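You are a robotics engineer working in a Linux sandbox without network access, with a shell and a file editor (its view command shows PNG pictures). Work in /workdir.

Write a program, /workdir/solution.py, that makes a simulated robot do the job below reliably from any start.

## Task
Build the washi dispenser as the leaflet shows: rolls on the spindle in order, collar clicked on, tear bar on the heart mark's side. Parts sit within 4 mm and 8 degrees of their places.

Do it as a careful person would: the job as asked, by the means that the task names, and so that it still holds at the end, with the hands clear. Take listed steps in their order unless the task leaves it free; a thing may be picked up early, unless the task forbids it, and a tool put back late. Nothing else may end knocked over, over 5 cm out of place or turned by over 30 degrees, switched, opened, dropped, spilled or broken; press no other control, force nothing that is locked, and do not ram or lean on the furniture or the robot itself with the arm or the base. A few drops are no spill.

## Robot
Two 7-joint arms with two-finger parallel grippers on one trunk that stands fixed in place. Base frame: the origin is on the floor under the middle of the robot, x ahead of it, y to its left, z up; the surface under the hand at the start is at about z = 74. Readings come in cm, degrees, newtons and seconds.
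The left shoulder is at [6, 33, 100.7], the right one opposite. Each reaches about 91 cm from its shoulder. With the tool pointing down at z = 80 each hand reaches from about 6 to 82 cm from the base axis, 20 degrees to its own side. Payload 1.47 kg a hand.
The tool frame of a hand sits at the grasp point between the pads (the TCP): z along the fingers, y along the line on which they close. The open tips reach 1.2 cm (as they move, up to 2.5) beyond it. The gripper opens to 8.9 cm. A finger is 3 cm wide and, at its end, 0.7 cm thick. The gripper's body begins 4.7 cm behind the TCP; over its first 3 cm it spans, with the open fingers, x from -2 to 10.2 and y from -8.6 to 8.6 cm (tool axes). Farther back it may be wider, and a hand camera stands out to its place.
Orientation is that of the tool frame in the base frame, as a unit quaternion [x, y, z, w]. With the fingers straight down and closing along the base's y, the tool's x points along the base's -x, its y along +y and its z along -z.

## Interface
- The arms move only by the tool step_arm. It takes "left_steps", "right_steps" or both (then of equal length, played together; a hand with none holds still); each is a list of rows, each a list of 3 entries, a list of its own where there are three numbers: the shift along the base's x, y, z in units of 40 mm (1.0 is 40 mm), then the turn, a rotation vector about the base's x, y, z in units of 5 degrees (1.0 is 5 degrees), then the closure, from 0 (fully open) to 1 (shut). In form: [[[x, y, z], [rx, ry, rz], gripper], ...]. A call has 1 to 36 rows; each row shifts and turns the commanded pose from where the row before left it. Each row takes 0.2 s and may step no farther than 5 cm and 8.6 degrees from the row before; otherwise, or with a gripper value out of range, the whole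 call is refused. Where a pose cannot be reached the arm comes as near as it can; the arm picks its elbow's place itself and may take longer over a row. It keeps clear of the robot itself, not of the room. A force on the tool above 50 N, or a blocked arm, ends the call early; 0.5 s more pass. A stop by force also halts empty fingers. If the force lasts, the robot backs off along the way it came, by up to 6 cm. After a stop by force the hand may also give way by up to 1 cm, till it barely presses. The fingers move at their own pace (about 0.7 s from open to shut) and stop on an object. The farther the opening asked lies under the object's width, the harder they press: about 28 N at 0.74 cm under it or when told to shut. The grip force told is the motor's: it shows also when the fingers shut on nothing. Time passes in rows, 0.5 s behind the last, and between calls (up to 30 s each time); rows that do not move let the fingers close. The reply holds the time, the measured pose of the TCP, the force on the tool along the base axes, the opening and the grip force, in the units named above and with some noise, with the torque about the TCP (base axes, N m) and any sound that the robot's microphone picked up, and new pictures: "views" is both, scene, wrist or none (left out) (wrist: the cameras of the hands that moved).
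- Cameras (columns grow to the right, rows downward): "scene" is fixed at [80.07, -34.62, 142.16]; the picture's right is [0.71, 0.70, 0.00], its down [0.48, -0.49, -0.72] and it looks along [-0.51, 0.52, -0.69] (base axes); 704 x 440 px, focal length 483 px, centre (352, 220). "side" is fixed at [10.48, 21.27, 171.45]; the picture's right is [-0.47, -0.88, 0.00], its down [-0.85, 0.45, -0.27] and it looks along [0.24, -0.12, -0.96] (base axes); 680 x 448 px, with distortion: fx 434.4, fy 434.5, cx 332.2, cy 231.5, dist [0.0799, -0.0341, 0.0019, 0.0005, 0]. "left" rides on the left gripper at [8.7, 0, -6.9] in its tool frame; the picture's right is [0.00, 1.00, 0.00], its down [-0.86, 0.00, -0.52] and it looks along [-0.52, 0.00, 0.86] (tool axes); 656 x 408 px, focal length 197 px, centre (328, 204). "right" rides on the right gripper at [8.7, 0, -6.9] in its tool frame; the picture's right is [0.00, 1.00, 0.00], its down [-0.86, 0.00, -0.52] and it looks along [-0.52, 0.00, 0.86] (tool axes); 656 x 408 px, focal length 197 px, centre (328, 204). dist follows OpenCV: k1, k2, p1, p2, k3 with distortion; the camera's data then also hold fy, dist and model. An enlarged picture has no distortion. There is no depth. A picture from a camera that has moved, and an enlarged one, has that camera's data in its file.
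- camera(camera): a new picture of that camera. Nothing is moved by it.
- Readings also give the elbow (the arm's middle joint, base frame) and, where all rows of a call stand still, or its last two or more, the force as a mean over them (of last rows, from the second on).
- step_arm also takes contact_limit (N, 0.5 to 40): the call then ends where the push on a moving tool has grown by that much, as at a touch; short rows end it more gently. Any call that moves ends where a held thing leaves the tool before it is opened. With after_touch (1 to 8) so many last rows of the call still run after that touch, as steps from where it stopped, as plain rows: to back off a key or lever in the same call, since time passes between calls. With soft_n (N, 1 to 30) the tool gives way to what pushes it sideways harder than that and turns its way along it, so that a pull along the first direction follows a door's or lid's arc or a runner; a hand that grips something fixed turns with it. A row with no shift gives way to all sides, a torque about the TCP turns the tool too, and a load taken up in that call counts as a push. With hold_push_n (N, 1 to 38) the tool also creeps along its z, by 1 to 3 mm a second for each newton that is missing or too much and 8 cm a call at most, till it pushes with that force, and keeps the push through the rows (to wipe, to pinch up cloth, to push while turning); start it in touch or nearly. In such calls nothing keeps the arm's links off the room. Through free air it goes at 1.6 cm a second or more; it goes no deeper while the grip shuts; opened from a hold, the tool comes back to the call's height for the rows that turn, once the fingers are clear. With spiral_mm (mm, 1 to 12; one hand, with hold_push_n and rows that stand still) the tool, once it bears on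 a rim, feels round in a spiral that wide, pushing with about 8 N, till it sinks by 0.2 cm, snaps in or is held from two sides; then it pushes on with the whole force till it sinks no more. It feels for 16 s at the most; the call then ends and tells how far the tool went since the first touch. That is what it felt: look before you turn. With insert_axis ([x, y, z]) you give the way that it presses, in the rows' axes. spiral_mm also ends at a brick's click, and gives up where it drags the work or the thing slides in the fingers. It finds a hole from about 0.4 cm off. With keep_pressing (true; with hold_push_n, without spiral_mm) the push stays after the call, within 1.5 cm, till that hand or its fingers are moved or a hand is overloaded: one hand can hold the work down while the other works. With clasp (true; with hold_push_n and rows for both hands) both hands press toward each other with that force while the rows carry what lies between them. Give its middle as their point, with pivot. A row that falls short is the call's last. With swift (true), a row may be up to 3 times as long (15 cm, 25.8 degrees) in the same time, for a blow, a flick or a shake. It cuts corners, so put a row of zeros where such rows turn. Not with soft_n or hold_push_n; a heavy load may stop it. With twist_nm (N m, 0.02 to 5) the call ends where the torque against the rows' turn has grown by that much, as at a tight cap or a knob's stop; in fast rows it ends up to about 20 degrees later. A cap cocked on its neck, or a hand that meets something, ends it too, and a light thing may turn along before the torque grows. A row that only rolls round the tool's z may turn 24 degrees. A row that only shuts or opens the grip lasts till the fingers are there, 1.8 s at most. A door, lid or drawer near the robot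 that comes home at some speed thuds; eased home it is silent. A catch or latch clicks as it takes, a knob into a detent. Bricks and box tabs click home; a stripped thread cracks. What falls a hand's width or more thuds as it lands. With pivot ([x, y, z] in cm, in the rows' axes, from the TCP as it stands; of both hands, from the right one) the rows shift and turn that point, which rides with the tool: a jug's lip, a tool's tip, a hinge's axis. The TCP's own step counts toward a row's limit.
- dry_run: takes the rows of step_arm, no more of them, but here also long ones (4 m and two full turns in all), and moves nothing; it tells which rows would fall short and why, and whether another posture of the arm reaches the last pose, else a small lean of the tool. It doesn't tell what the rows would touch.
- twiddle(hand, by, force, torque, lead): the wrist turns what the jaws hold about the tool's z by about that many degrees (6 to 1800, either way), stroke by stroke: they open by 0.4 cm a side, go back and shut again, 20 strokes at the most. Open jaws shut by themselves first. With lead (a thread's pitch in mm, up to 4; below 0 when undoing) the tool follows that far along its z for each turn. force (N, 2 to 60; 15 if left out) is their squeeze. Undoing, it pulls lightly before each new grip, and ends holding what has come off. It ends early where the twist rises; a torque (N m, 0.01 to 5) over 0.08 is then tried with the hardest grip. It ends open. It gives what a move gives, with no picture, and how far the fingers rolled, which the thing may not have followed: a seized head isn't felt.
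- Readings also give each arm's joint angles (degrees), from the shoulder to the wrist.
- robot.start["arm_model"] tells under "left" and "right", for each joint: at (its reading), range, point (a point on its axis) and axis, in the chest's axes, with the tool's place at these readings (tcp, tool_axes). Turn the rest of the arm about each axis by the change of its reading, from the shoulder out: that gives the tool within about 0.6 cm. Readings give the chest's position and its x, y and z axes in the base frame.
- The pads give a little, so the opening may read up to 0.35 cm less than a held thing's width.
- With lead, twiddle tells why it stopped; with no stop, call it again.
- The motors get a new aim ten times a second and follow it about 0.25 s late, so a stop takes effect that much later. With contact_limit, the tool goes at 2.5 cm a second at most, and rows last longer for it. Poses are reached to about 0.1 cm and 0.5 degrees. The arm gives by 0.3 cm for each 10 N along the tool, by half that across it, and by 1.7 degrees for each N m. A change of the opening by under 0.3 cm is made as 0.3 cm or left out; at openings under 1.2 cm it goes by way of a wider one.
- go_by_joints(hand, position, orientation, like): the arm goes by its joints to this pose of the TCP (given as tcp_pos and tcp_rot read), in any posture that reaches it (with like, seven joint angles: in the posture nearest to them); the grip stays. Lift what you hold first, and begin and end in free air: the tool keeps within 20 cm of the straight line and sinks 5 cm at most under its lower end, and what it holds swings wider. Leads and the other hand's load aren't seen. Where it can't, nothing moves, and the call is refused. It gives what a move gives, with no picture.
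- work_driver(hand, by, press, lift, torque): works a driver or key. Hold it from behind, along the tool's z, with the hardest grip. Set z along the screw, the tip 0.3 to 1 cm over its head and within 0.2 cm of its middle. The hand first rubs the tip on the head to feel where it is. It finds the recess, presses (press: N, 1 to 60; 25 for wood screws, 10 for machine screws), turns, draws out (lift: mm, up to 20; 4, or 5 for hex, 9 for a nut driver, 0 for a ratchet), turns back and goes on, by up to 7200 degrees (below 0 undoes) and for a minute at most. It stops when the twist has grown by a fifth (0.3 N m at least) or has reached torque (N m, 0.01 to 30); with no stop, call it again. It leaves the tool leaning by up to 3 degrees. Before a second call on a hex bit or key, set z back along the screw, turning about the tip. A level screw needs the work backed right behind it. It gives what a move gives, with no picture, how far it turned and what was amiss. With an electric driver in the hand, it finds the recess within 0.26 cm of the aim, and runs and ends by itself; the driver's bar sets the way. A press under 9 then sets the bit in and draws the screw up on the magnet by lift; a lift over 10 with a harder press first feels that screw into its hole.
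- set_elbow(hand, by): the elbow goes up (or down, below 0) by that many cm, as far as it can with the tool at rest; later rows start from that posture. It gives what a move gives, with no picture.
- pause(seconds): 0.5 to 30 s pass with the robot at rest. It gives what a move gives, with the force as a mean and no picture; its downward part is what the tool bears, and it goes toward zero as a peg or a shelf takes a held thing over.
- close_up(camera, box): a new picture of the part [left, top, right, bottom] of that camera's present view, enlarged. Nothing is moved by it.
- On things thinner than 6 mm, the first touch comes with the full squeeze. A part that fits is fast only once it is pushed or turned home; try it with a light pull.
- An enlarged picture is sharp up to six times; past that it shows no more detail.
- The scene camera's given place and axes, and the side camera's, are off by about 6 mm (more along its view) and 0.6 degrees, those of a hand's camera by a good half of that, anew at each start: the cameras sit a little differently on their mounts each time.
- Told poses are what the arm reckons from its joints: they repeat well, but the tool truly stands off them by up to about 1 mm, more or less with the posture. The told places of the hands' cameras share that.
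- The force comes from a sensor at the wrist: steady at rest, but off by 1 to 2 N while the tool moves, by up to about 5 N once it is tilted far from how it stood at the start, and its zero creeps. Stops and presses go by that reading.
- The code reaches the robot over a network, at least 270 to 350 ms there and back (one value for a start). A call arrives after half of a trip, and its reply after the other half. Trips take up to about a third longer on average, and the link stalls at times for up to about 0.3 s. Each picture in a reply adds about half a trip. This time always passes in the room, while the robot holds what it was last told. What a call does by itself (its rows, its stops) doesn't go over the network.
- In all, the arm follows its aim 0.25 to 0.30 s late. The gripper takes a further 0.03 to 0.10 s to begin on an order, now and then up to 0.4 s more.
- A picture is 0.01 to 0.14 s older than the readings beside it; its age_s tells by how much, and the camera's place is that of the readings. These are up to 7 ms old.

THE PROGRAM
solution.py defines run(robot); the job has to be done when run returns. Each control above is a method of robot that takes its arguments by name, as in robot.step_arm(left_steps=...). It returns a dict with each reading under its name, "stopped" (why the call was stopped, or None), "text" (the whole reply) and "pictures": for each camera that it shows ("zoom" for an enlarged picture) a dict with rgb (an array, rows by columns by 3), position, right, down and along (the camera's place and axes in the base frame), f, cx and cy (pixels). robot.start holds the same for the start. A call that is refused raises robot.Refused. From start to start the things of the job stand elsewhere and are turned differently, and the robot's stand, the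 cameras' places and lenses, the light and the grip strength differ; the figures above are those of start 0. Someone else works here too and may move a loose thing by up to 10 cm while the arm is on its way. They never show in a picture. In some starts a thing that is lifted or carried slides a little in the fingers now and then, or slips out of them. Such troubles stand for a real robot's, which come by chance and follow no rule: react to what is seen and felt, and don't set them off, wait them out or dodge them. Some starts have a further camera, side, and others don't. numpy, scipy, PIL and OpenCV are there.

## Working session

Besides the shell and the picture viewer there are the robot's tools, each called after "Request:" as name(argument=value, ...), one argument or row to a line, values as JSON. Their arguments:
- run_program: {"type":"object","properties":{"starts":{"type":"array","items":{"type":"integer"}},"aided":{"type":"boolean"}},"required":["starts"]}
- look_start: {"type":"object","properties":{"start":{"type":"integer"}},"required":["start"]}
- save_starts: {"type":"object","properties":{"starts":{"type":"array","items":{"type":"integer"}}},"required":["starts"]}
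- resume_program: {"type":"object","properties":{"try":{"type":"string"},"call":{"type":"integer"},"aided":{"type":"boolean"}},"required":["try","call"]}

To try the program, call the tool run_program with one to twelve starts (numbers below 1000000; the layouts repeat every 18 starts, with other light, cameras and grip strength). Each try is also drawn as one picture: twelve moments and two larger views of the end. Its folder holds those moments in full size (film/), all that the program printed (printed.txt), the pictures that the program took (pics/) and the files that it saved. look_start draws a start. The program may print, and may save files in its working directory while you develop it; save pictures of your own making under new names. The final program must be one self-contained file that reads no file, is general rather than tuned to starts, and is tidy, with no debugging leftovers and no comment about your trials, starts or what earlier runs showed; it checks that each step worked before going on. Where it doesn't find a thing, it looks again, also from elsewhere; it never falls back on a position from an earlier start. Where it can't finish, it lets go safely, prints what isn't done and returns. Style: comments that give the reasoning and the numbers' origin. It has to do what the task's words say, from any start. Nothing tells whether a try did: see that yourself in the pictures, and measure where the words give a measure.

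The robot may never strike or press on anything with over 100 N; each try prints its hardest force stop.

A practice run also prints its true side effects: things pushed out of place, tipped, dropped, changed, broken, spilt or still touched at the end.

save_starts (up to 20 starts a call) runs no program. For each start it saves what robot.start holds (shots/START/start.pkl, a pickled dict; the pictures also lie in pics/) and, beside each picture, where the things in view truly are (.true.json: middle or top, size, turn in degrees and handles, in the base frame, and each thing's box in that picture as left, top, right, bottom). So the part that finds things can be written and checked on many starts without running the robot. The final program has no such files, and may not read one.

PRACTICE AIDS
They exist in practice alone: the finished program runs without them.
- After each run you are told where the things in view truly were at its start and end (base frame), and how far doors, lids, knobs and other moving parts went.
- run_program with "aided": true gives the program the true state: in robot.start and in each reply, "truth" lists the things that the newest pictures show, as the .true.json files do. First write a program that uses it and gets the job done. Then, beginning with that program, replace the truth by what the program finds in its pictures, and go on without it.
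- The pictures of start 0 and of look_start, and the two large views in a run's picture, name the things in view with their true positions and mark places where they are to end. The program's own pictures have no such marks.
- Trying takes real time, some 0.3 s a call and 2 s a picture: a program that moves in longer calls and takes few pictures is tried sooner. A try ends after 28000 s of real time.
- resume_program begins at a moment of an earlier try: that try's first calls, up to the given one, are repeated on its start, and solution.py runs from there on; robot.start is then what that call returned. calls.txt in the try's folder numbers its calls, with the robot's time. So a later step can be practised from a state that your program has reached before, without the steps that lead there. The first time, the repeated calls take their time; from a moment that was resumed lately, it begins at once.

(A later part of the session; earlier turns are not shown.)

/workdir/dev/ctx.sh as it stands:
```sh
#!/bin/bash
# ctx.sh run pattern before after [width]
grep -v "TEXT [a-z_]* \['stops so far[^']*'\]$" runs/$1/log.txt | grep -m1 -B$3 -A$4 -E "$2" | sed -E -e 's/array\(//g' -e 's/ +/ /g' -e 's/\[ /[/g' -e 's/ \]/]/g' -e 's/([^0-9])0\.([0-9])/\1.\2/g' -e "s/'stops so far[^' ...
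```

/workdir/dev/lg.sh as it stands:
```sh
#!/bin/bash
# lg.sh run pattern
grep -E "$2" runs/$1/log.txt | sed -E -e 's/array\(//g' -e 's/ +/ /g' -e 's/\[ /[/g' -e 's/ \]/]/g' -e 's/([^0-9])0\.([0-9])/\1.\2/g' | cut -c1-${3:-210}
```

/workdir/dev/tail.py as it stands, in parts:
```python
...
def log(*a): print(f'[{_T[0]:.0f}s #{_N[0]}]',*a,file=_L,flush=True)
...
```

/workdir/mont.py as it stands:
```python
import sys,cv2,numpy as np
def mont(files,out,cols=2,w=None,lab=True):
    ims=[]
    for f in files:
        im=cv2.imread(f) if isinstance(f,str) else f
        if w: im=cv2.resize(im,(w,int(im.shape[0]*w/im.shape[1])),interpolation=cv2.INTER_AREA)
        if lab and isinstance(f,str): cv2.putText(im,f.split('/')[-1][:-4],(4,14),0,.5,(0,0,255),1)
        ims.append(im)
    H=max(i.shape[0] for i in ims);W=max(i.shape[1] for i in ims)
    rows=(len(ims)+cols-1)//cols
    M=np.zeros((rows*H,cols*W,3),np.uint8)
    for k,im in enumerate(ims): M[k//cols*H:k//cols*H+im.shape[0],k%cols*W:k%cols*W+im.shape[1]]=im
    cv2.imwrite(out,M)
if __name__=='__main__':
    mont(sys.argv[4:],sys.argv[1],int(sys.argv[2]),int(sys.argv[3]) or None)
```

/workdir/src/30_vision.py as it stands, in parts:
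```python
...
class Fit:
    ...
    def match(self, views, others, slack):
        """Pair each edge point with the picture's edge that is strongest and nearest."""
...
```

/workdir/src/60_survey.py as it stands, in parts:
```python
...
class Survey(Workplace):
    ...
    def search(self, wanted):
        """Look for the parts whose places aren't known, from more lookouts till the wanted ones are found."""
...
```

```bash
cd /workdir && dev/lg.sh 024_start370 'DROP|PLAN|TROUBLE|RECOG|push|VERIFY' 170 | sed -n '/DROP [fs]/,$p' | head -60
```

```text
[116s #63] DROP spindle [49.38 -8.42 86.85]
[118s #64] TROUBLE the spindle has left the fingers
[130s #71] RECOG first cheek [36.37 16.47 76.75] [-0. -0. 1.] [1. -0. 0.]
[130s #72] RECOG second cheek [30.36 16.47 76.75] [-0. -0. 1.] [1. -0. 0.]
[130s #73] RECOG tear bar [45.87 16.06 76.5] [-.02 0. 1.] [-1. 0. -.02]
[130s #74] RECOG pink roll [39.17 -17.58 75.76] [-0. -.01 1.] [0. 1. .01]
[130s #75] RECOG teal roll [53.08 -21.5 75.74] [0. 0. 1.] [0. 1. -0.]
[130s #76] RECOG orange roll [34.57 -25.98 75.75] [-0. -0. 1.] [0. 1. 0.]
[130s #77] RECOG purple roll [25.76 -13.29 75.75] [0. -0. 1.] [-0. 1. 0.]
[130s #78] RECOG black roll [25.06 -6.19 75.75] [-0. -0. 1.] [-0. 1. 0.]
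[130s #79] RECOG collar [46.27 2.53 75.69] [0. -.05 1.] [-0. 1. .05]
[130s #81] RECOG spindle [49.4 -8.49 81.95] [-0. -0. 1.] [-.84 .54 -0.]
[150s #87] PLAN pink roll left [57. 34. -0. 92. -0. 55. 42.] w 4.2 G [0. 0. 1.93] [0. 0. -1.] open 6.0 2.4s
[206s #116] PLAN teal roll right [14. 13. -0. 124. -0. 43. 44.] w 4.2 G [0. 0. 1.93] [0. 0. -1.] open 6.0 1.3s
[256s #143] PLAN orange roll right [14. -22. -0. 162. 0. 39. -31.] w 4.2 G [0. 0. 1.93] [0. 0. -1.] open 6.0 1.7s
[307s #170] PLAN purple roll left [67. 16. 0. 119. 0. 45. -53.] w 4.2 G [0. 0. 1.93] [0. 0. -1.] open 6.0 1.5s
[355s #196] PLAN black roll left [64. 5. 0. 134. -0. 40. 64.] w 4.2 G [0. 0. 1.93] [0. 0. -1.] open 6.0 .7s
[408s #225] PLAN collar right [40. 20. 0. 114. 3. 44. -52.] w 3.8 G [0. 0. 2.12] [0. 0. -1.] open 5.6 1.2s
[424s #233] TROUBLE the fingers closed to 2.8 cm on the collar
[442s #243] RECOG first cheek [36.37 16.52 76.75] [-0. -0. 1.] [1. -0. 0.]
[442s #244] RECOG second cheek [30.37 16.51 76.75] [-0. -0. 1.] [1. 0. 0.]
[442s #245] RECOG tear bar [45.89 16.09 76.5] [-.02 .01 1.] [-1. 0. -.02]
[442s #255] RECOG collar [50.9 9.08 75.6] [-0. -.01 1.] [-0. 1. .01]
[461s #258] RECOG collar [50.73 9.01 75.6] [-0. 0. 1.] [0. 1. -0.]
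[461s #258] VERIFY collar [50.9 9.08 75.6] [.19 .58]
[461s #258] PLAN collar right [43. 35. -0. 89. 0. 55. 88.] w 3.8 G [0. 0. 2.12] [0. 0. -1.] open 5.6 .7s
[522s #289] push {'hold_push_n': 25} [49.67 -8.53 89.65] [-6.2, -3.1, 25.4]
[534s #294] PLAN first cheek left [29. -16. -0. 150. -0. 46. -61.] w .6 G [0. 0. 4.69] [0. 0. -1.] open 2.4 .1s
[582s #319] PLAN second cheek right [64. 21. -0. 106. 0. 53. -26.] w .6 G [0. 0. 4.69] [0. 0. -1.] open 2.4 .2s
[602s #329] DROP second cheek [34.03 4.54 80.83]
[603s #330] TROUBLE the second cheek has left the fingers
[618s #343] RECOG tear bar [45.7 16.03 76.5] [-0. -.01 1.] [-1. -0. -0.]
[618s #348] RECOG second cheek [33.81 7.82 75.84] [0. -.92 .38] [0. .38 .92]
[635s #350] RECOG second cheek [33.87 7.86 75.83] [0. -.92 .38] [0. .38 .92]
[635s #350] VERIFY second cheek [33.81 7.82 75.84] [.07 .15]
[635s #350] PLAN none second cheek [33.87 7.86 75.83] [67.46 .26 0.] .1s
[635s #350] PLAND second cheek right [33.92 6.08 79.37] [-3.76 1.37 0.] 2.4s
[655s #356] push {'hold_push_n': 7} [30.13 7.55 78.94] [1.4, .1, 4.5]
[661s #359] TROUBLE the fingers had no room at the second cheek
[670s #369] RECOG tear bar [45.85 16.09 76.5] [-0. -.02 1.] [-1. 0. -0.]
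[670s #374] RECOG second cheek [33.61 7.92 75.84] [.02 -.93 .38] [0. .38 .93]
[690s #377] RECOG second cheek [33.51 7.87 75.85] [.02 -.93 .38] [.01 .38 .93]
[690s #377] VERIFY second cheek [33.61 7.92 75.84] [.11 .38]
[690s #377] PLAN none second cheek [33.51 7.87 75.85] [67.72 1.12 .05] .0s
[690s #377] PLAND second cheek right [33.59 6.09 79.38] [3.76 1.37 0.] 1.0s
[711s #383] push {'hold_push_n': 7} [37.31 7.39 79.03] [-2.4, .6, 4.3]
[717s #386] TROUBLE the fingers had no room at the second cheek
[726s #396] RECOG tear bar [45.87 16.09 76.5] [-.01 -.02 1.] [-1. 0. -.01]
[726s #401] RECOG second cheek [33.75 7.89 75.84] [.02 -.92 .38] [0. .38 .92]
[747s #404] RECOG second cheek [33.66 7.82 75.85] [.02 -.92 .38] [.01 .38 .92]
[747s #404] VERIFY second cheek [33.75 7.89 75.84] [.11 .32]
[747s #404] PLAN none second cheek [33.66 7.82 75.85] [67.4 1.06 .11] .1s
[747s #404] PLAND second cheek right [33.74 6.05 79.4] [-3.76 1.37 0.] 2.1s
[768s #410] push {'hold_push_n': 7} [30.02 7.48 79.08] [2.8, .7, 5.2]
[774s #413] TROUBLE the fingers had no room at the second cheek
[787s #424] RECOG tear bar [45.72 16.02 76.5] [-0. -.01 1.] [-1. -0. -0.]
[787s #429] RECOG second cheek [32.74 8.27 75.79] [.02 -.94 .35] [0. .35 .94]
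[804s #431] RECOG second cheek [32.79 8.28 75.8] [.02 -.94 .35] [0. .35 .94]
[804s #431] VERIFY second cheek [32.74 8.27 75.79] [.06 .27]
[804s #431] PLAN none second cheek [32.79 8.28 75.8] [69.34 1.02 .35] .1s
```

```bash
cd /workdir && cat src/30_vision.py
```

```text
# ------------------------------------------------------------------ seeing
# Things are found by their edges: a shape's edge points are projected into a picture, and its
# pose is changed till they lie on the picture's edges. That holds under any light and colour cast.

class View:
    """A hand camera's picture, with the camera's pose and what stood in front of it at the time."""

    def __init__(self, picture, mount, screens=()):
        axes = np.c_[picture["right"], picture["down"], picture["along"]]
        self.told = pose(picture["position"], Rotation.from_matrix(axes).as_matrix())
        self.pose = self.told @ mount
        self.f = picture["f"]
        self.centre = np.array([picture["cx"], picture["cy"]]) - 0.5
        self.screens = list(screens)
        self.rgb = cv2.GaussianBlur(np.float32(picture["rgb"]), (0, 0), 0.8)
        self.size = np.array(self.rgb.shape[1::-1])
        self.slopes = [cv2.Sobel(self.rgb, cv2.CV_32F, k, 1 - k, scale=1 / 8) for k in (1, 0)]
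        # Most of a picture is plain, so the median slope is its grain.
        self.faint = 1.0 + 2 * np.median(np.linalg.norm(self.slopes[0], axis=2))

    @property
    def eye(self):
        return self.pose[:3, 3]

    def project(self, points):
        q = carry(inv(self.pose), points)
        return self.f * q[..., :2] / np.maximum(q[..., 2:], 0.1) + self.centre

    def shows(self, points, others=()):
        """Which of the points are in the picture and not hidden."""
        pixels = self.project(points)
        seen = ((pixels > 3) & (pixels < self.size - 4)).all(1)
        seen[seen] = in_sight(points[seen], self.eye, self.screens + list(others))
        return seen

    def colours(self, points):
        return sample(self.rgb, self.project(points)[None])[0]

    def tinted(self, shape, T, others):
        """What share of a shape, as far as it shows, has the tint that it should have."""
        if shape.tint is None:
            return 1.0
        points = carry(T, shape.inside())
        points = points[self.shows(points, others)]
        if not len(points):
            return 0.0
        tints = -np.diff(np.log(self.colours(points) + 3))
        return (np.linalg.norm(tints - shape.tint[:2], axis=1) < shape.tint[2]).mean()

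    def trace(self, shape, T, others=None):
        """A shape's edge points (in its own frame), their pixels, normals and brighter sides."""
        edges = shape.outline(carry(inv(T), self.eye))
        if others is not None:
            edges = edges[self.shows(carry(T, edges[:, :3]), others)]
        pixels, ahead, beside = (self.project(carry(T, edges[:, :3] + 0.01 * step))
                                 for step in (0, edges[:, 3:6], edges[:, 6:]))
        normals = unit(ahead - pixels) @ [[0, 1], [-1, 0]]
        bright = np.sign(((beside - pixels) * normals).sum(1)) * edges[:, 6:].any(1)
        return edges[:, :3], pixels, normals, bright

    def pull(self, points, normals):
        """How many pixels each point moves along its normal for a cm of each direction."""
        q = carry(inv(self.pose), points)
        inward = -(q[:, :2] * normals).sum(1) / q[:, 2]
        return (self.f / q[:, 2:] * np.c_[normals, inward]) @ self.pose[:3, :3].T

    def peaks(self, pixels, normals, bright, reach):
        """Strength (0 to 1) and exact offset of the edges found along each normal, a column a pixel."""
        steps = np.arange(-reach - 1, reach + 2)
        tangents = normals @ [[0, -1], [1, 0]]
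        rays = pixels[:, None] + steps[:, None] * normals[:, None]
        gx, gy = (sum(sample(g, rays + k * tangents[:, None]) for k in (-1.5, 0, 1.5)) / 3 for g in self.slopes)
        across, along = (gx * d[:, :1, None] + gy * d[:, 1:, None] for d in (normals, tangents))
        size = np.linalg.norm(across, axis=2) * (bright[:, None] * across.sum(2) >= 0)
        before, here, after = size[:, :-2], size[:, 1:-1], size[:, 2:]
        clear = np.maximum(here - 1.5 * np.linalg.norm(along, axis=2)[:, 1:-1] - 0.5 * self.faint, 0)
        strength = clear / (clear + self.faint) * (here > before) * (here >= after)
        return strength, steps[1:-1] + 0.5 * (before - after) / np.minimum(before - 2 * here + after, -1e-6)

    def edge_maps(self, slack):
        """For 16 directions of slope, and then for 8 of either sign: is there such an edge nearby?"""
        maps = np.zeros((24,) + self.rgb.shape[:2], np.float32)
        for k in range(8):
            c, s = np.float32([np.cos(k * np.pi / 8), np.sin(k * np.pi / 8)])
            across, along = c * self.slopes[0] + s * self.slopes[1], c * self.slopes[1] - s * self.slopes[0]
            clear = np.maximum(np.linalg.norm(across, axis=2) - 2 * np.linalg.norm(along, axis=2) - self.faint, 0)
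            maps[16 + k] = clear / (clear + 3 * self.faint)
            maps[k] = maps[16 + k] * (across.sum(2) > 0)
            maps[8 + k] = maps[16 + k] - maps[k]
        disc = cv2.getStructuringElement(cv2.MORPH_ELLIPSE, (2 * round(slack) + 1,) * 2)
        maps = np.array([cv2.GaussianBlur(cv2.dilate(m, disc), (0, 0), max(slack / 2, 0.5)) for m in maps])
        maps -= 0.7 * maps[16:].mean(0)     # a pattern has edges of all directions and speaks for nothing
        maps[:, [0, -1]] = maps[:, :, [0, -1]] = 0
        return maps


def sample(image, pixels):
    return cv2.remap(image, np.float32(pixels), None, cv2.INTER_LINEAR, borderMode=cv2.BORDER_REPLICATE)


def four_sides(pixels, normals, count):
    """So many of an outline's points, by index, from each of its two long and two short sides."""
    outward = normals @ [1, 1j] * np.sign(((pixels - pixels.mean(0)) * normals).sum(1))
    side = np.round((np.angle(outward) - np.angle((outward ** 2).sum()) / 2) / (np.pi / 2)) % 4
    members = [np.flatnonzero(side == k) for k in np.unique(side)]
    return np.array([some[np.linspace(0, len(some) - 1, count).astype(int)] for some in members])


def propose(view, shape, stances, area, count, step=0.3, known=()):
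    """The likeliest poses, with scores, of a shape that stands in one of its stances somewhere in an area.

    A stance is a pose at x = y = 0; the area is (x from, x to, y from, y to). Places that are hidden by
    the known things, a list of (shape, pose), are left out.
    """
    maps = view.edge_maps(0.8 * step * view.f / (view.eye[2] - BOARD_Z))
    width, height = view.size
    lens = np.array([[view.f, 0, view.centre[0]], [0, view.f, view.centre[1]], [0, 0, 1]]) @ inv(view.pose)[:3]
    found = []
    # Within a cell of some 10 cm a thing shows the same sides, so its edges are worked out once a cell.
    xs, ys = span(area[0], area[1], 36 * step), span(area[2], area[3], 36 * step)
    for x, y in itertools.product(zip(xs, xs[1:]), zip(ys, ys[1:])):
        places = np.array(list(itertools.product(np.arange(*x, step), np.arange(*y, step), [0])))
        places = places[view.shows(places + (BOARD_Z + 2.5) * Z, known)]
        if not len(places):
            continue
        moves = np.float32(places @ lens[:, :3].T)
        scores = []
        for stance in stances:
            points, pixels, normals, bright = view.trace(shape, shifted(stance, places.mean(0)))
            some = four_sides(pixels, normals, 18)
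            slope = np.round(np.arctan2(normals[:, 1], normals[:, 0]) * 8 / np.pi).astype(int)
            layer = np.where(bright == 0, 16 + slope % 8, (slope + 8 * (bright < 0)) % 16)[some]
            at = np.float32(carry(stance, points[some]) @ lens[:, :3].T + lens[:, 3])
            u, v, w = (moves[:, k, None, None] + at[..., k] for k in range(3))
            w = np.maximum(w, 0.1)
            u, v = (u / w + 0.5).clip(0, width - 1).astype(np.int32), (v / w + 0.5).clip(0, height - 1).astype(np.int32)
            # The roots favour a guess that is borne out on all sides over one that lies along some long edge.
            sides = maps.ravel()[(layer * height + v) * width + u].mean(2)
            scores.append(np.sqrt(sides.clip(0)).mean(1) ** 2)
        scores = np.array(scores)
        for _ in range(5):
            stance, place = np.unravel_index(scores.argmax(), scores.shape)
            found.append((scores[stance, place], shifted(stances[stance], places[place])))
            scores[:, np.linalg.norm(places - places[place], axis=1) < 6 * step] = -1
    return distinct(found, 5 * step)[:count]


def distinct(found, spacing):
    """Of a list of (score, pose), the best one in each spot, best first."""
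    best = []
    for score, T in sorted(found, key=lambda item: -item[0]):
        if all(np.linalg.norm(T[:2, 3] - B[:2, 3]) > spacing for _, B in best):
            best.append((score, T))
    return best


class Fit:
    """A shape's pose, as guessed and then as the pictures tell it.

    doubt holds the guess's standard deviations: three shifts and three turns in the given axes
    (the base frame's if left out) about the given point (the shape's origin if left out).
    """

    def __init__(self, shape, guess, doubt, axes=np.eye(3), about=None):
        self.shape, self.guess, self.doubt = shape, guess, np.array(doubt, float)
        self.frame = pose(guess[:3, 3] if about is None else about, axes)
        self.change = np.zeros(6)
        self.matches = []       # for each view: the view, edge points, and the pixels, normals and weights found
        self.count = 0          # how many edge points were in view
        self.score = 0.0        # how much of the shape's edges the pictures bear out, 0 to 1

    @property
    def pose(self):
        return nudged(self.frame, self.change) @ inv(self.frame) @ self.guess

    def leverage(self, view, points, normals):
        """Pixels along the normals for a unit of each of the six changes."""
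        at = carry(self.pose, points)
        return wrench(nudged(self.frame, self.change), at, view.pull(at, normals))

    def search(self, views, others, wide):
        """Try many changes, ever closer round the best ones, for the one that lies on most edges."""
        levers, strengths = [], []
        for view in views:
            points, pixels, normals, bright = view.trace(self.shape, self.pose, others)
            if len(points):
                levers.append(self.leverage(view, points, normals))
                strengths.append(view.peaks(pixels, normals, bright, 90)[0])
        if not levers:
            return
        some = slice(None, None, 1 + sum(map(len, levers)) // 250)
        lever, strength = np.vstack(levers)[some], np.float32(np.vstack(strengths)[some])
        strength[:, [0, -1]] = 0
        doubt = self.doubt * wide
        spread = np.sqrt(((lever * doubt) ** 2).sum(1).mean())
        random = np.random.default_rng(0)
        best = np.zeros((1, 6))
        for blur in np.geomspace(np.clip(spread / 4, 1.2, 12), 1.2, 5):
            soft = np.zeros_like(strength)
            for k in range(-int(2 * blur), int(2 * blur) + 1):
                soft = np.maximum(soft, np.roll(strength, k, 1) * np.exp(-0.5 * (k / blur) ** 2))
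            soft[:, [0, -1]] = 0
            scatter = np.linalg.inv(lever.T @ lever / len(lever) / spread ** 2 * (len(best) > 1) + np.diag(doubt ** -2))
            tries = best[random.integers(len(best), size=4000)]
            tries = np.vstack([best, tries + random.normal(size=tries.shape) @ np.linalg.cholesky(scatter).T])
            columns = (tries @ lever.T + 90.5).clip(0, 180).astype(int)
            scores = soft[np.arange(len(soft)), columns].mean(1) - 0.004 * (((self.change + tries) / self.doubt) ** 2).sum(1)
            best, spread = tries[np.argsort(-scores)[:25]], 1.5 * blur
        self.change = self.change + best[0]

    def match(self, views, others, slack):
        """Pair each edge point with the picture's edge that is strongest and nearest."""
        self.matches, scores = [], []
        for view in views:
            points, pixels, normals, bright = view.trace(self.shape, self.pose, others)
            if len(points):
                strength, offset = view.peaks(pixels, normals, bright, int(3 * slack))
                worth = strength * np.exp(-0.5 * (offset / slack) ** 2)
                pick = np.arange(len(points)), worth.argmax(1)
                self.matches.append((view, points, pixels + offset[pick].clip(-20, 20)[:, None] * normals,
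                                     normals, worth[pick]))
                scores.append(worth[pick])
        self.count = sum(map(len, scores))
        self.score = np.concatenate(scores).sum() / max(self.count, 40) if scores else 0.0

    def settle(self, views, others=()):
        """Search twice, once with shifts alone at first, which is surer where the turn is about right."""
        start, results = self.change, []
        for first in (np.array([1, 1, 1, 0.1, 0.1, 0.1]), 1):
            self.change = start
            for wide in (first, 0.4):
                self.search(views, others, wide)
            for slack in (2.5, 1.8, 1.3):
                self.match(views, others, slack)
                adjust([self])
            self.match(views, others, 1.3)
            results.append((self.score, self.change))
        self.change = max(results, key=lambda result: result[0])[1]
        self.match(views, others, 1.3)
        return self


def wrench(frame, points, pulls):
    """Carry the pulls at points over to shifts (cm) and turns (degrees) of a frame in its own axes."""
    pulls = pulls @ frame[:3, :3]
    return np.c_[pulls, np.radians(np.cross(carry(inv(frame), points), pulls))]


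def adjust(fits, loose=(), view_doubt=1.0, mount_doubt=1e-6):
    """Least squares over the fits' matches; returns the change of the loose views' common mount.

    The loose views' poses may give, each by view_doubt and all together by mount_doubt. So things that
    show in one picture are measured against each other, free of the camera's own error.
    """
    doubt = np.concatenate([fit.doubt for fit in fits] + [np.ones(6) * view_doubt] * len(loose)
                           + [np.ones(6) * mount_doubt])
    x = np.concatenate([fit.change for fit in fits] + [np.zeros(6 * len(loose) + 6)])
    first = [view.pose for view in loose]
    for step in range(10 if loose else 3):
        normal, gradient = np.diag(doubt ** -2), x / doubt ** 2
        for k, fit in enumerate(fits):
            for view, points, pixels, normals, weights in fit.matches:
                at = carry(fit.pose, points)
                miss = ((view.project(at) - pixels) * normals).sum(1)
                J = np.zeros((len(at), len(x)))
                J[:, 6 * k:6 * k + 6] = fit.leverage(view, points, normals)
                if view in loose:
                    j = 6 * (len(fits) + loose.index(view))
                    J[:, j:j + 6] = J[:, -6:] = -wrench(view.pose, at, view.pull(at, normals))
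                # Far misses count for little, once loose views have had a few rounds to move into place.
                weights = weights / (1 + (miss / (30 if loose and step < 3 else 0.8)) ** 2)
                normal += J.T @ (weights[:, None] * J)
                gradient += J.T @ (weights * miss)
        x -= np.linalg.solve(normal, gradient)
        changes = x.reshape(-1, 6)
        for fit, change in zip(fits, changes):
            fit.change = change.copy()
        for view, T, change in zip(loose, first, changes[len(fits):]):
            view.pose = nudged(nudged(T, changes[-1]), change)
    return nudged(np.eye(4), x[-6:])


def best_fit(fits, views, others=()):
    return max((fit.settle(views, others) for fit in fits), key=lambda fit: fit.score)
```

```bash
cd /workdir && dev/lg.sh 024_start375 'DROP|TROUBLE|examine collar|proposals collar|VERIFY' 190 | sed -n '/DROP c/,$p' | head -40; ls runs/024_start375 | grep -v '^[or][0-9]' 
```

```text
[460s #234] DROP collar [65.1 -7.83 100.26]
[462s #235] TROUBLE the collar has left the fingers
[469s #244] examine collar .06 229 [66.03 -8.15 100.6] [-.61 .53 .59] d [1.06 54.27]
[469s #245] examine collar .43 226 [63.64 -7.76 88.1] [-.05 .09 .99] d [1.78 6.54]
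[469s #246] examine collar .41 206 [63.67 -7.8 88.02] [-.09 .16 .98] d [.94 10.92]
[469s #247] examine collar .41 231 [63.62 -7.73 88.29] [-.46 .52 .72] d [.9 44.28]
[469s #248] examine collar .27 224 [63.99 -8.23 88.63] [-.13 .08 .99] d [.89 8.83]
[469s #252] proposals collar [(.25, [72, 3, 76]), (.19, [60, 17, 76]), (.17, [50, 2, 79]), (.16, [60, 13, 76]), (.15, [47, 3, 79]), (.15, [79, 2, 79])]
[469s #253] examine collar .58 239 [72.42 2.61 76.] [.9 .43 0.] d [.56 4.25]
[469s #254] examine collar .45 90 [61.05 16.87 76.54] [1. -0. .04] d [.67 2.05]
[469s #255] examine collar .33 103 [50.51 1.61 78.81] [-0. -.99 -.11] d [.78 173.77]
[469s #256] examine collar .44 94 [60.04 13.11 76.58] [-1. 0. -.04] d [.28 177.99]
[469s #257] examine collar .43 103 [46.68 3.52 78.74] [0. .99 .16] d [.28 8.97]
[493s #259] examine collar .05 228 [65.95 -8.31 100.83] [-.61 .52 .6] d [1.15 53.55]
[493s #260] examine collar .37 225 [63.7 -7.83 86.12] [.03 -.01 1.] d [.85 1.73]
[493s #261] examine collar .43 224 [63.65 -7.78 88.07] [-.05 .12 .99] d [.99 7.75]
[493s #262] examine collar .41 208 [63.52 -7.6 88.9] [-.22 .24 .95] d [1.11 19.08]
[493s #263] examine collar .26 226 [63.89 -8.19 89.02] [-.07 .12 .99] d [.58 8.54]
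[493s #267] proposals collar [(.24, [72, 3, 76]), (.19, [60, 17, 76]), (.17, [50, 2, 79]), (.16, [60, 13, 76]), (.15, [47, 3, 79]), (.14, [79, 2, 79])]
[493s #268] examine collar .59 239 [72.41 2.61 76.01] [.9 .43 0.] d [.54 4.22]
[493s #269] examine collar .43 89 [61.05 16.87 76.55] [1. -0. .04] d [.68 2.07]
[493s #270] examine collar .33 103 [50.66 3.34 79.07] [-.03 .99 .1] d [1. 6.21]
[493s #271] examine collar .32 66 [61.13 13.21 76.48] [1. -.01 .01] d [1.36 .84]
[493s #272] examine collar .42 103 [46.68 3.52 78.74] [0. .99 .15] d [.28 8.91]
[519s #275] examine collar .08 205 [65.83 -7.86 100.24] [.09 -.02 1.] d [.74 4.94]
[519s #276] examine collar .37 171 [64.44 -8.38 85.32] [-.05 -.15 .99] d [1.24 8.73]
[519s #277] examine collar .26 240 [64.28 -7.3 86.87] [-.06 -.12 .99] d [1.31 7.45]
[519s #278] examine collar .19 236 [64.36 -7.06 87.79] [-.09 -0. 1.] d [1.55 5.17]
[519s #279] examine collar .02 240 [64.14 -8.96 89.93] [.12 .99 .07] d [.7 86.11]
[519s #283] proposals collar [(.37, [72, 3, 76]), (.12, [64, 32, 76]), (.12, [42, 23, 76]), (.11, [44, 23, 76]), (.1, [77, 14, 79]), (.1, [46, 23, 76])]
[519s #284] examine collar .38 103 [72.57 2.61 76.13] [.9 .43 -.02] d [.48 4.37]
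[519s #285] examine collar .21 211 [64.24 32.34 75.59] [.08 -.36 .93] d [.23 13.7]
[519s #286] examine collar .14 200 [41.72 22.8 75.4] [.02 -.23 .97] d [.26 13.02]
[519s #287] examine collar .09 180 [43.6 22.85 75.44] [.02 -.16 .99] d [.13 16.68]
[519s #288] examine collar .2 101 [77.1 14.49 78.43] [-.07 1. .07] d [.37 5.55]
[538s #290] examine collar .14 231 [65.51 -7.68 99.77] [.03 -.12 .99] d [.65 6.28]
[538s #291] examine collar .38 141 [64.02 -8.58 85.57] [.1 -.78 .62] d [.98 51.51]
[538s #292] examine collar .4 240 [64.29 -9.16 87.09] [.1 -.88 .46] d [.85 62.45]
[538s #293] examine collar .41 231 [64.36 -9.74 88.09] [0. -0. 1.] d [1.39 .28]
[538s #294] examine collar .19 228 [64.27 -9.26 89.17] [.01 -.18 .98] d [.89 10.38]
calls.txt
film
film.png
log.txt
pics
printed.txt
rec.pkl
solution.py
```

```bash
cd /workdir && dev/lg.sh 024_start375 'examine collar \S+ \S+ \[7[12]' 190 | head -12; python3 mont.py v/a.png 2 1300 runs/024_start375/o253_collar.jpg runs/024_start375/o284_collar.jpg; ls runs/024_start374/r*cheek* runs/024_start374/r*first* runs/024_start374/r*second* 2>/dev/null | tr '\n' ' '
```

```text
[469s #253] examine collar .58 239 [72.42 2.61 76.] [.9 .43 0.] d [.56 4.25]
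[493s #268] examine collar .59 239 [72.41 2.61 76.01] [.9 .43 0.] d [.54 4.22]
[519s #284] examine collar .38 103 [72.57 2.61 76.13] [.9 .43 -.02] d [.48 4.37]
[538s #299] examine collar .56 240 [72.51 2.54 76.16] [.9 .43 0.] d [.38 4.27]
[606s #356] examine collar .38 104 [72.44 2.69 76.09] [.89 .45 .01] d [.5 3.4]
[632s #373] examine collar .36 105 [72.59 2.77 76.12] [.9 .43 -0.] d [.47 4.24]
[655s #393] examine collar .6 239 [72.41 2.65 75.98] [.9 .44 0.] d [.57 4.19]
[655s #407] examine collar .6 239 [72.4 2.64 76.] [.9 .44 0.] d [.55 4.18]
[704s #423] examine collar .38 103 [72.6 2.61 76.15] [.9 .43 -.01] d [.48 4.35]
[720s #437] examine collar .55 240 [72.51 2.56 76.14] [.9 .43 0.] d [.4 4.3]
[794s #497] examine collar .37 105 [72.58 2.75 76.11] [.9 .43 -.01] d [.49 4.32]
[819s #514] examine collar .38 104 [72.45 2.7 76.11] [.89 .45 .01] d [.48 3.46]
runs/024_start374/r028_first.jpg runs/024_start374/r029_second.jpg runs/024_start374/r220_first.jpg runs/024_start374/r221_second.jpg runs/024_start374/r323_second.jpg runs/024_start374/r329_first.jpg runs/024_start374/r362_first.jpg runs/024_start374/r379_first.jpg runs/024_start374/r387_first.jpg runs/024_start374/r413_first.jpg runs/024_start374/r432_first.jpg runs/024_start374/r448_first.jpg runs/024_start374/r464_first.jpg runs/024_start374/r479_first.jpg runs/024_start374/r481_first.jpg runs/024_start374/r482_first.jpg runs/024_start374/r501_first.jpg runs/024_start374/r516_first.jpg runs/024_start374/r518_first.jpg runs/024_start374/r536_first.jpg runs/024_start374/r537_second.jpg runs/024_start374/r557_first.jpg runs/024_start374/r558_second.jpg runs/024_start374/r563_first.jpg runs/024_start374/r572_first.jpg runs/024_start374/r573_second.jpg runs/024_start374/r576_first.jpg runs/024_start374/r580_first.jpg runs/024_start374/r581_second.jpg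 runs/024_start374/r585_first.jpg runs/024_start374/r586_second.jpg runs/024_start374/r590_first.jpg runs/024_start374/r591_second.jpg 
```

View /workdir/v/a.png

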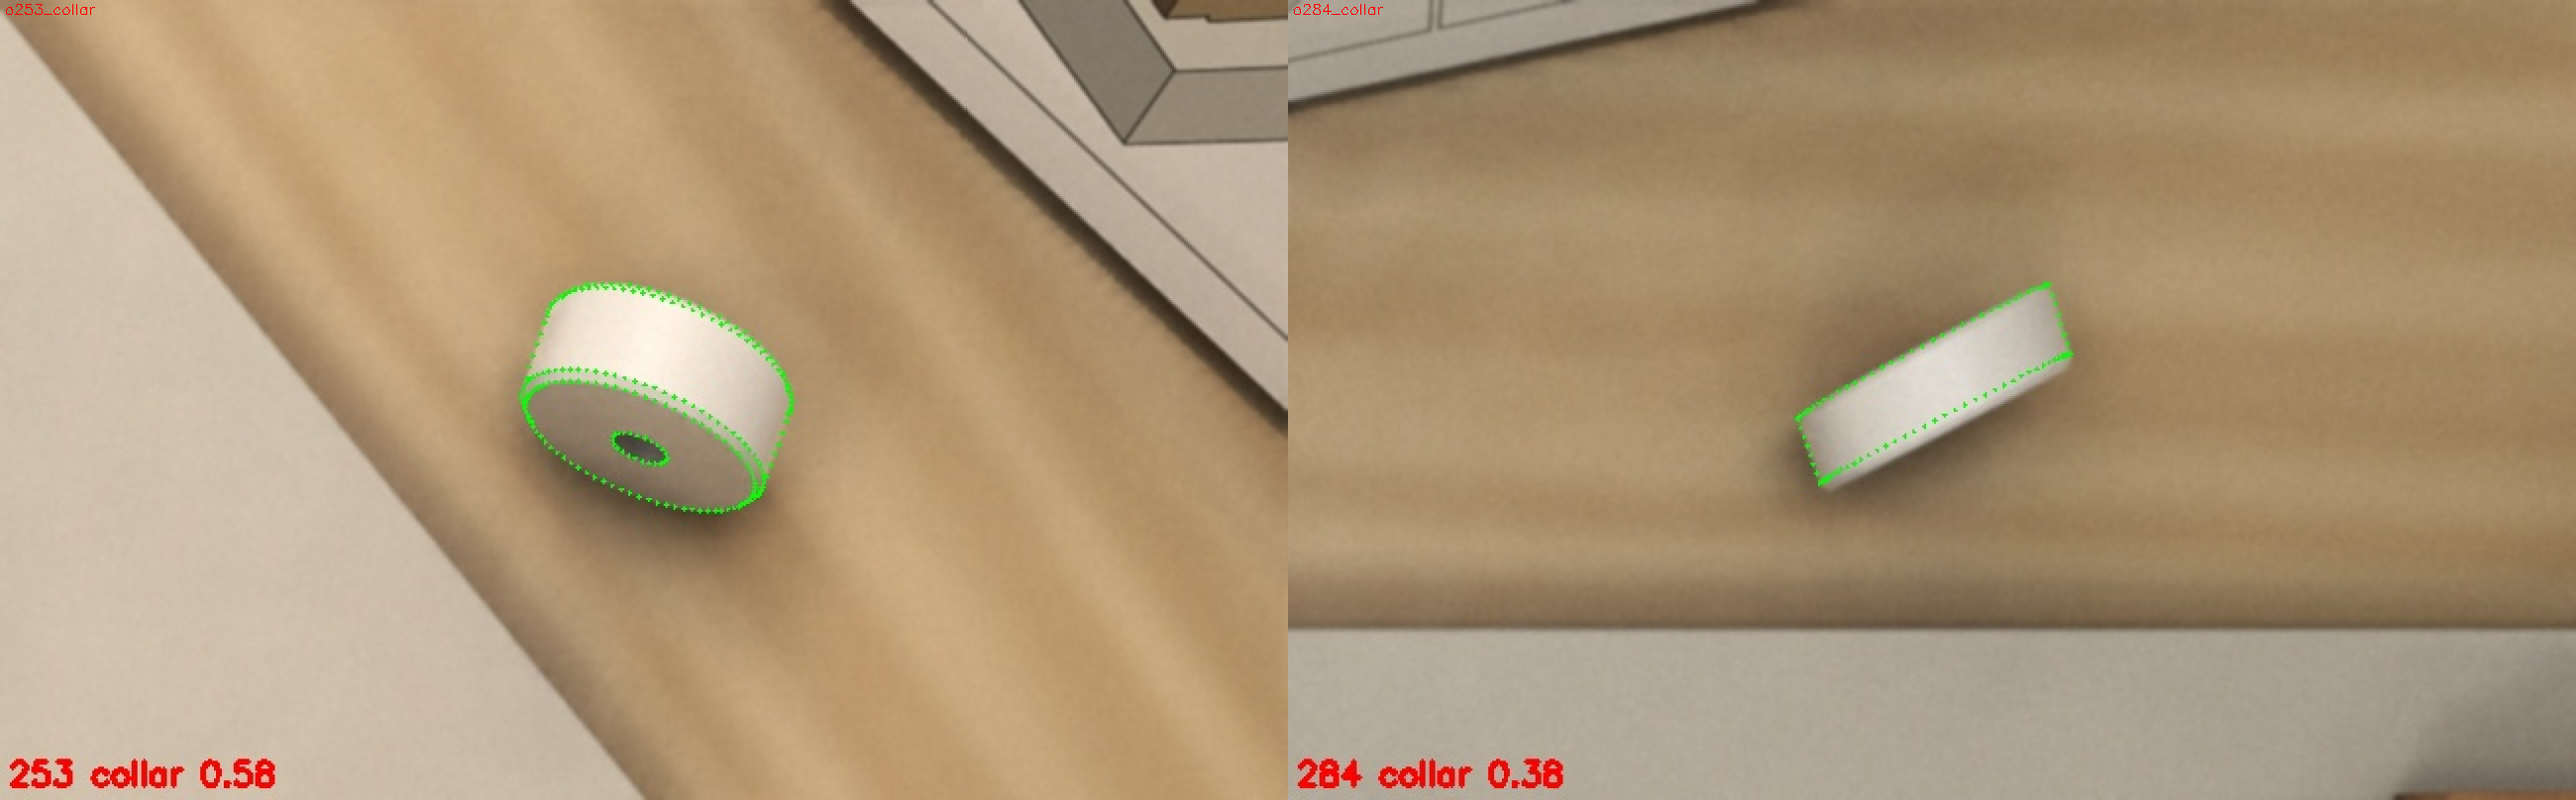

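```bash
cd /workdir && cat > dev/band.py <<'EOF'
import re,glob,collections
for name in ('roll','collar'):
    print(name)
    seen=collections.OrderedDict()
    for f in sorted(glob.glob('runs/02[1-4]_*/log.txt')):
        for l in open(f):
            m=re.match(r'\[\d+s #(\d+)\] examine (.*?%s) ([\d.]+) (\d+) (\[.*?\]) (\[.*?\])'%name,l)
            if m and 0.48<float(m[3])<0.62:
                p=tuple(round(float(x)/1.5) for x in m[5].strip('[]').split())
                seen.setdefault((f[5:17],p),(m[1],m[2],m[3],m[4],m[5],m[6]))
    for k,v in seen.items(): print(k[0],*v)
EOF
python3 dev/band.py | sed -E 's/ +/ /g' | cut -c1-120
```

```text
roll
023_start350 37 pink roll 0.59 241 [29.96 -4.95 74.13] [0.37 0.06 0.93]
024_start363 208 black roll 0.56 230 [63.62 -8.47 85.64] [-0.51 -0.06 0.86]
024_start365 128 pink roll 0.51 118 [ 56.1 -11.34 75.56] [-0.81 0.31 0.49]
024_start365 154 pink roll 0.5 52 [ 54.9 -11.04 75.33] [ 0.48 -0.06 0.87]
024_start365 179 pink roll 0.5 129 [ 49.82 -11.88 75.77] [ 0.39 -0.29 0.87]
024_start365 189 pink roll 0.53 169 [50.26 -4.55 86.57] [-0.73 0.65 -0.22]
024_start373 188 pink roll 0.57 91 [ 52.98 -22.83 75.63] [-0.31 0.5 0.81]
collar
021_start335 45 collar 0.58 212 [25.32 10.62 74.61] [ 0.38 -0.1 0.92]
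024_start375 253 collar 0.58 239 [72.42 2.61 76. ] [0.9 0.43 0. ]
024_start375 315 collar 0.49 103 [51.93 -9.8 78.76] [0. 0.99 0.1 ]
024_start375 345 collar 0.56 104 [ 34.15 -47.75 76.77] [ 0.01 0.97 -0.23]
024_start375 516 collar 0.61 99 [60.65 15.05 75.42] [ 1. -0. 0.07]
024_start375 820 collar 0.6 78 [60.54 14.97 76.27] [-1. -0.01 -0.08]
024_start375 871 collar 0.52 99 [62.25 44.16 76.57] [ 1. -0. -0.05]
024_start375 898 collar 0.49 103 [ 49.93 -10.76 78.67] [-0. -1. -0.1]
```

```bash
cd /workdir && dev/lg.sh 024_start374 'DROP|TROUBLE|RECOG (first|second)|proposals|VERIFY|PLAN' 170 | sed -n '/DROP [f]/,$p' | head -24; python3 mont.py v/a.png 2 700 runs/024_start374/r329_first.jpg runs/024_start374/r362_first.jpg runs/024_start374/r479_first.jpg runs/024_start374/r481_first.jpg; ls runs/024_start374/o33*
```

```text
[597s #310] DROP first cheek [37.48 25.36 82.99]
[598s #311] TROUBLE the first cheek has left the fingers
[609s #323] RECOG second cheek [30.19 31.47 76.75] [-0. 0. 1.] [1. 0. 0.]
[609s #328] proposals first cheek [(.29, [39, 21, 76]), (.18, [38, 25, 76]), (.16, [56, 4, 75]), (.15, [57, 0, 75]), (.14, [34, 31, 78]), (.13, [24, -2, 76])]
[609s #329] RECOG first cheek [39.43 20.45 76.47] [-.01 .01 1.] [.95 .31 .01]
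[629s #333] VERIFY first cheek [39.43 20.45 76.47] REFUTED
[632s #343] proposals first cheek [(.26, [39, 21, 76]), (.16, [38, 25, 76]), (.15, [38, 29, 79]), (.12, [45, 28, 76]), (.12, [60, 3, 76]), (.1, [45, 35, 76])]
[653s #358] proposals first cheek [(.23, [39, 22, 76]), (.16, [38, 25, 76]), (.16, [40, 19, 76]), (.15, [38, 29, 79]), (.12, [60, 3, 76]), (.12, [46, 36, 76])]
[653s #362] RECOG first cheek [38.22 28.74 77.42] [.14 .48 .87] [-.99 0. .16]
[678s #366] VERIFY first cheek [38.22 28.74 77.42] REFUTED
[682s #376] proposals first cheek [(.24, [39, 22, 76]), (.17, [38, 25, 76]), (.15, [38, 29, 79]), (.12, [60, 3, 76]), (.12, [45, 28, 76]), (.1, [62, 2, 76])]
[682s #379] RECOG first cheek [38.2 28.95 77.37] [.14 .44 .89] [-.99 -0. .15]
[707s #387] RECOG first cheek [37.71 31.01 74.63] [.29 .34 .89] [.95 .01 -.31]
[713s #389] VERIFY first cheek [37.71 31.01 74.63] REFUTED
[717s #399] proposals first cheek [(.2, [38, 32, 76]), (.13, [40, 18, 76]), (.1, [25, 31, 75]), (.1, [32, 31, 79]), (.1, [35, 35, 79]), (.08, [37, 20, 79])]
[738s #412] proposals first cheek [(.14, [39, 20, 76]), (.11, [38, 23, 76]), (.09, [54, -15, 76]), (.08, [45, -32, 75]), (.08, [27, -17, 76]), (.08, [62, -3, 79])]
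[738s #413] RECOG first cheek [39.13 20.37 77.17] [-.09 .33 .94] [.94 .33 -.03]
[761s #419] VERIFY first cheek [39.13 20.37 77.17] REFUTED
[770s #431] proposals first cheek [(.15, [39, 20, 76]), (.09, [54, -15, 76]), (.08, [48, -28, 76]), (.07, [23, -16, 76]), (.07, [26, -16, 76]), (.07, [36, 23, 75])]
[770s #432] RECOG first cheek [39.33 19.85 77.29] [-.11 .39 .91] [.94 .34 -.03]
[794s #444] proposals first cheek [(.15, [34, 27, 76]), (.14, [22, -16, 75]), (.12, [23, 3, 75]), (.11, [20, -16, 76]), (.11, [24, -12, 76]), (.1, [20, -13, 76])]
[794s #448] RECOG first cheek [19.71 -16.53 76.35] [.12 -.44 .89] [-.99 -0. .13]
[816s #451] VERIFY first cheek [19.71 -16.53 76.35] REFUTED
[823s #462] proposals first cheek [(.14, [22, -16, 75]), (.14, [34, 26, 76]), (.13, [23, 3, 75]), (.12, [20, -16, 76]), (.1, [24, 19, 76]), (.1, [24, 21, 76])]
runs/024_start374/o331_first.jpg
runs/024_start374/o333_first.jpg
runs/024_start374/o335_first.jpg
runs/024_start374/o336_first.jpg
runs/024_start374/o337_first.jpg
runs/024_start374/o338_first.jpg
runs/024_start374/o339_first.jpg
```

View /workdir/v/a.png

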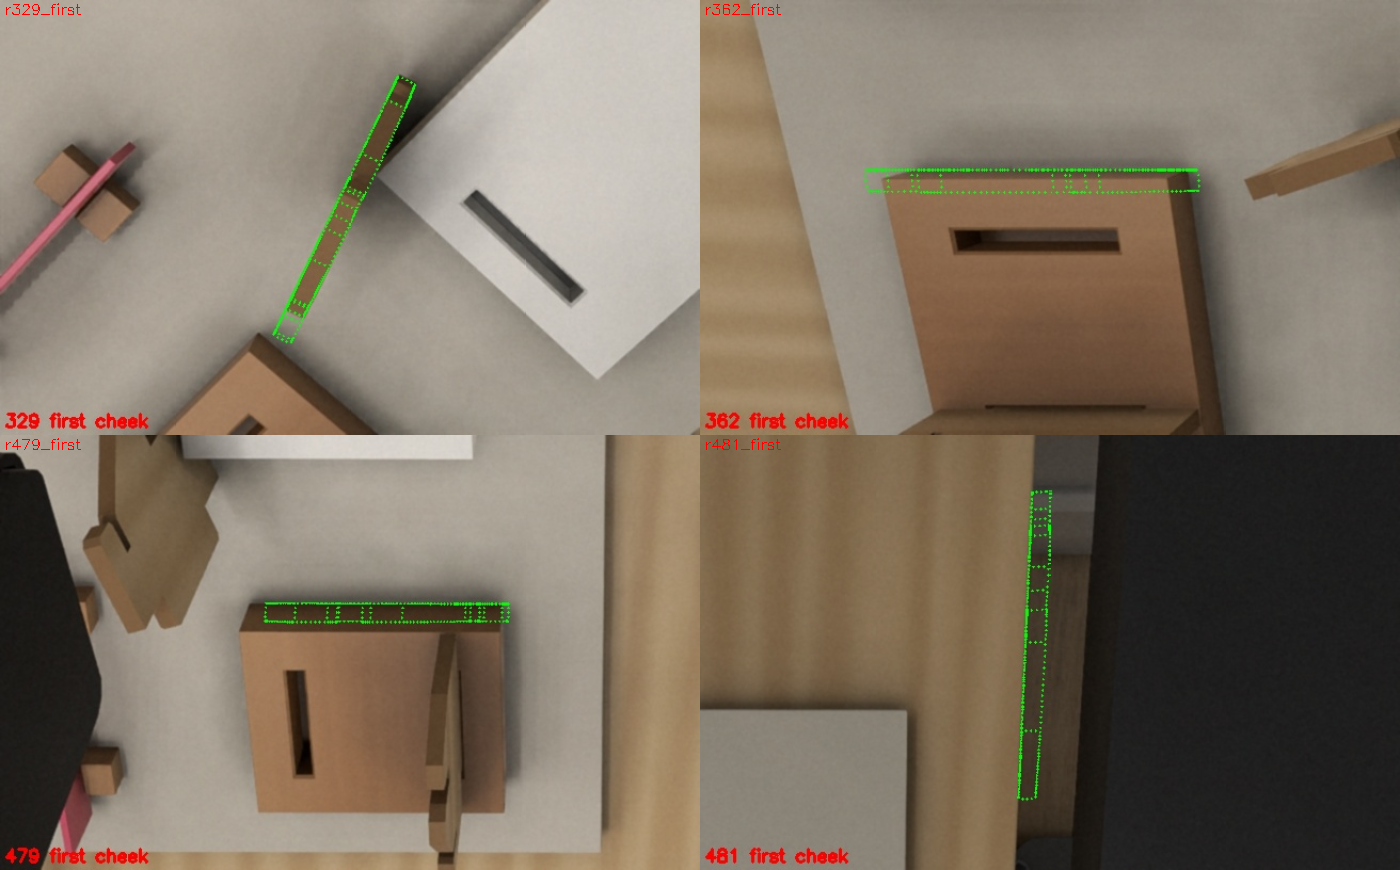

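```bash
cd /workdir && cat > dev/carry.py <<'EOF'
import re,glob,sys,collections
import numpy as np
H=collections.defaultdict(list)
for f in sorted(glob.glob(sys.argv[1])):
    part=None; held=None; zs=[]
    for l in open(f):
        m=re.search(r'\] PLAN (.*?) (left|right) ',l)
        if m: part,side=m[1],m[2]; held=False; zs=[]
        m=re.search(r'open (left|right) \S+ -> (\S+) (\S+)',l)
        if m and part and m[1]==side and float(m[3])>2 and held is False: held=True
        m=re.search(r'swing (left|right) \[(.*?)\]',l)
        if m and held and m[1]==side: zs.append(float(m[2].split()[2]))
        if held and '] sight' in l:
            H[part.split()[-1]].append((max(zs or [0]),len(zs),f[5:17])); held=None
for k,v in H.items():
    z=np.array([a[0] for a in v]); print(k,len(v),np.percentile(z,[0,25,50,75,90,100]).round(),'n swings',np.bincount([a[1] for a in v]),[a[2] for a in v if a[0]>104])
EOF
python3 dev/carry.py 'runs/02[1-4]*/log.txt'; dev/ctx.sh 024_start361 'DROP spindle' 14 1 170
```

```text
spindle 49 [ 87.  90.  96.  96. 103. 115.] n swings [ 0  4 15 25  2  3] ['023_start346', '024_start373']
roll 140 [ 93.  93.  96.  96.  96. 112.] n swings [  0  12 126   2] ['021_start332', '023_start350', '024_start373', '024_start375']
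collar 27 [ 94.  94.  96.  96.  96. 112.] n swings [ 0  1 24  2] ['021_start326', '024_start362']
cheek 51 [ 85.  85.  85.  85. 110. 115.] n swings [ 0 45  0  2  2  2] ['024_start360', '024_start362', '024_start365', '024_start366', '024_start367', '024_start369']
bar 21 [85. 90. 90. 90. 90. 90.] n swings [ 0  1 11  9] []
[150s #85] VERIFY spindle [76.53 -17.29 75.74] [.11 1.38]
[150s #85] PLAN spindle left [25. 61. 7. 64. 56. 27. -85.] w 3.0 G [1.6 -0. 3.05] [-.71 0. -.71] open 4.8 14.9s
[159s #86] swing right [32.03 -33. 109.72] [0. -42. 0. 131. -0. 91. 0.] dq .3
[163s #87] swing left [73.53 -10.48 81.26] [25. 61. 8. 64. 55. 27. -84.] dq 1.2
[163s #88] examine spindle .62 240 [76.64 -17.33 75.54] [-.4 .92 -.05] d [.19 .13]
[166s #89] line left [74.17 -11.69 79.82] err [-.06 -0. -.05] [.11 -.27 .12] F [.5, .2, .2] w 4.77 
[168s #90] line left [75.36 -14.4 77.14] err [-.09 .01 -.05] [.17 -.18 .09] F [.0, -.2, .3] w 4.77 
[171s #92] open left 2.0 -> 2.96 25.3 F [.0, .2, .3]
[174s #93] line left [75.28 -14.38 79.6] err [.02 .02 -.16] [.15 .03 .01] F [.3, .3, -1.1] w 2.96 
[175s #94] line left [75.28 -14.38 83.6] err [-.02 .01 -.06] [.09 -.06 .04] F [.1, .2, -.2] w 2.96 
[175s #94] DROPS {'spindle': .19, 'second cheek': .45, 'tear bar': .17}
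[178s #95] swing left [75.24 -14.38 83.53] [29. 68. 4. 48. 48. 32. -72.] dq .0
[181s #96] swing left [55.53 -31.99 126.14] [46. 39. 7. 49. 45. 30. -72.] dq 3.7
[184s #97] swing left [56.17 -30.74 115.83] [46. 39. 5. 56. 26. 36. -71.] dq .8
[184s #97] DROP spindle [56.67 -33.98 114.65]
[186s #98] TEXT step_arm ['heard: thud, thud']
```

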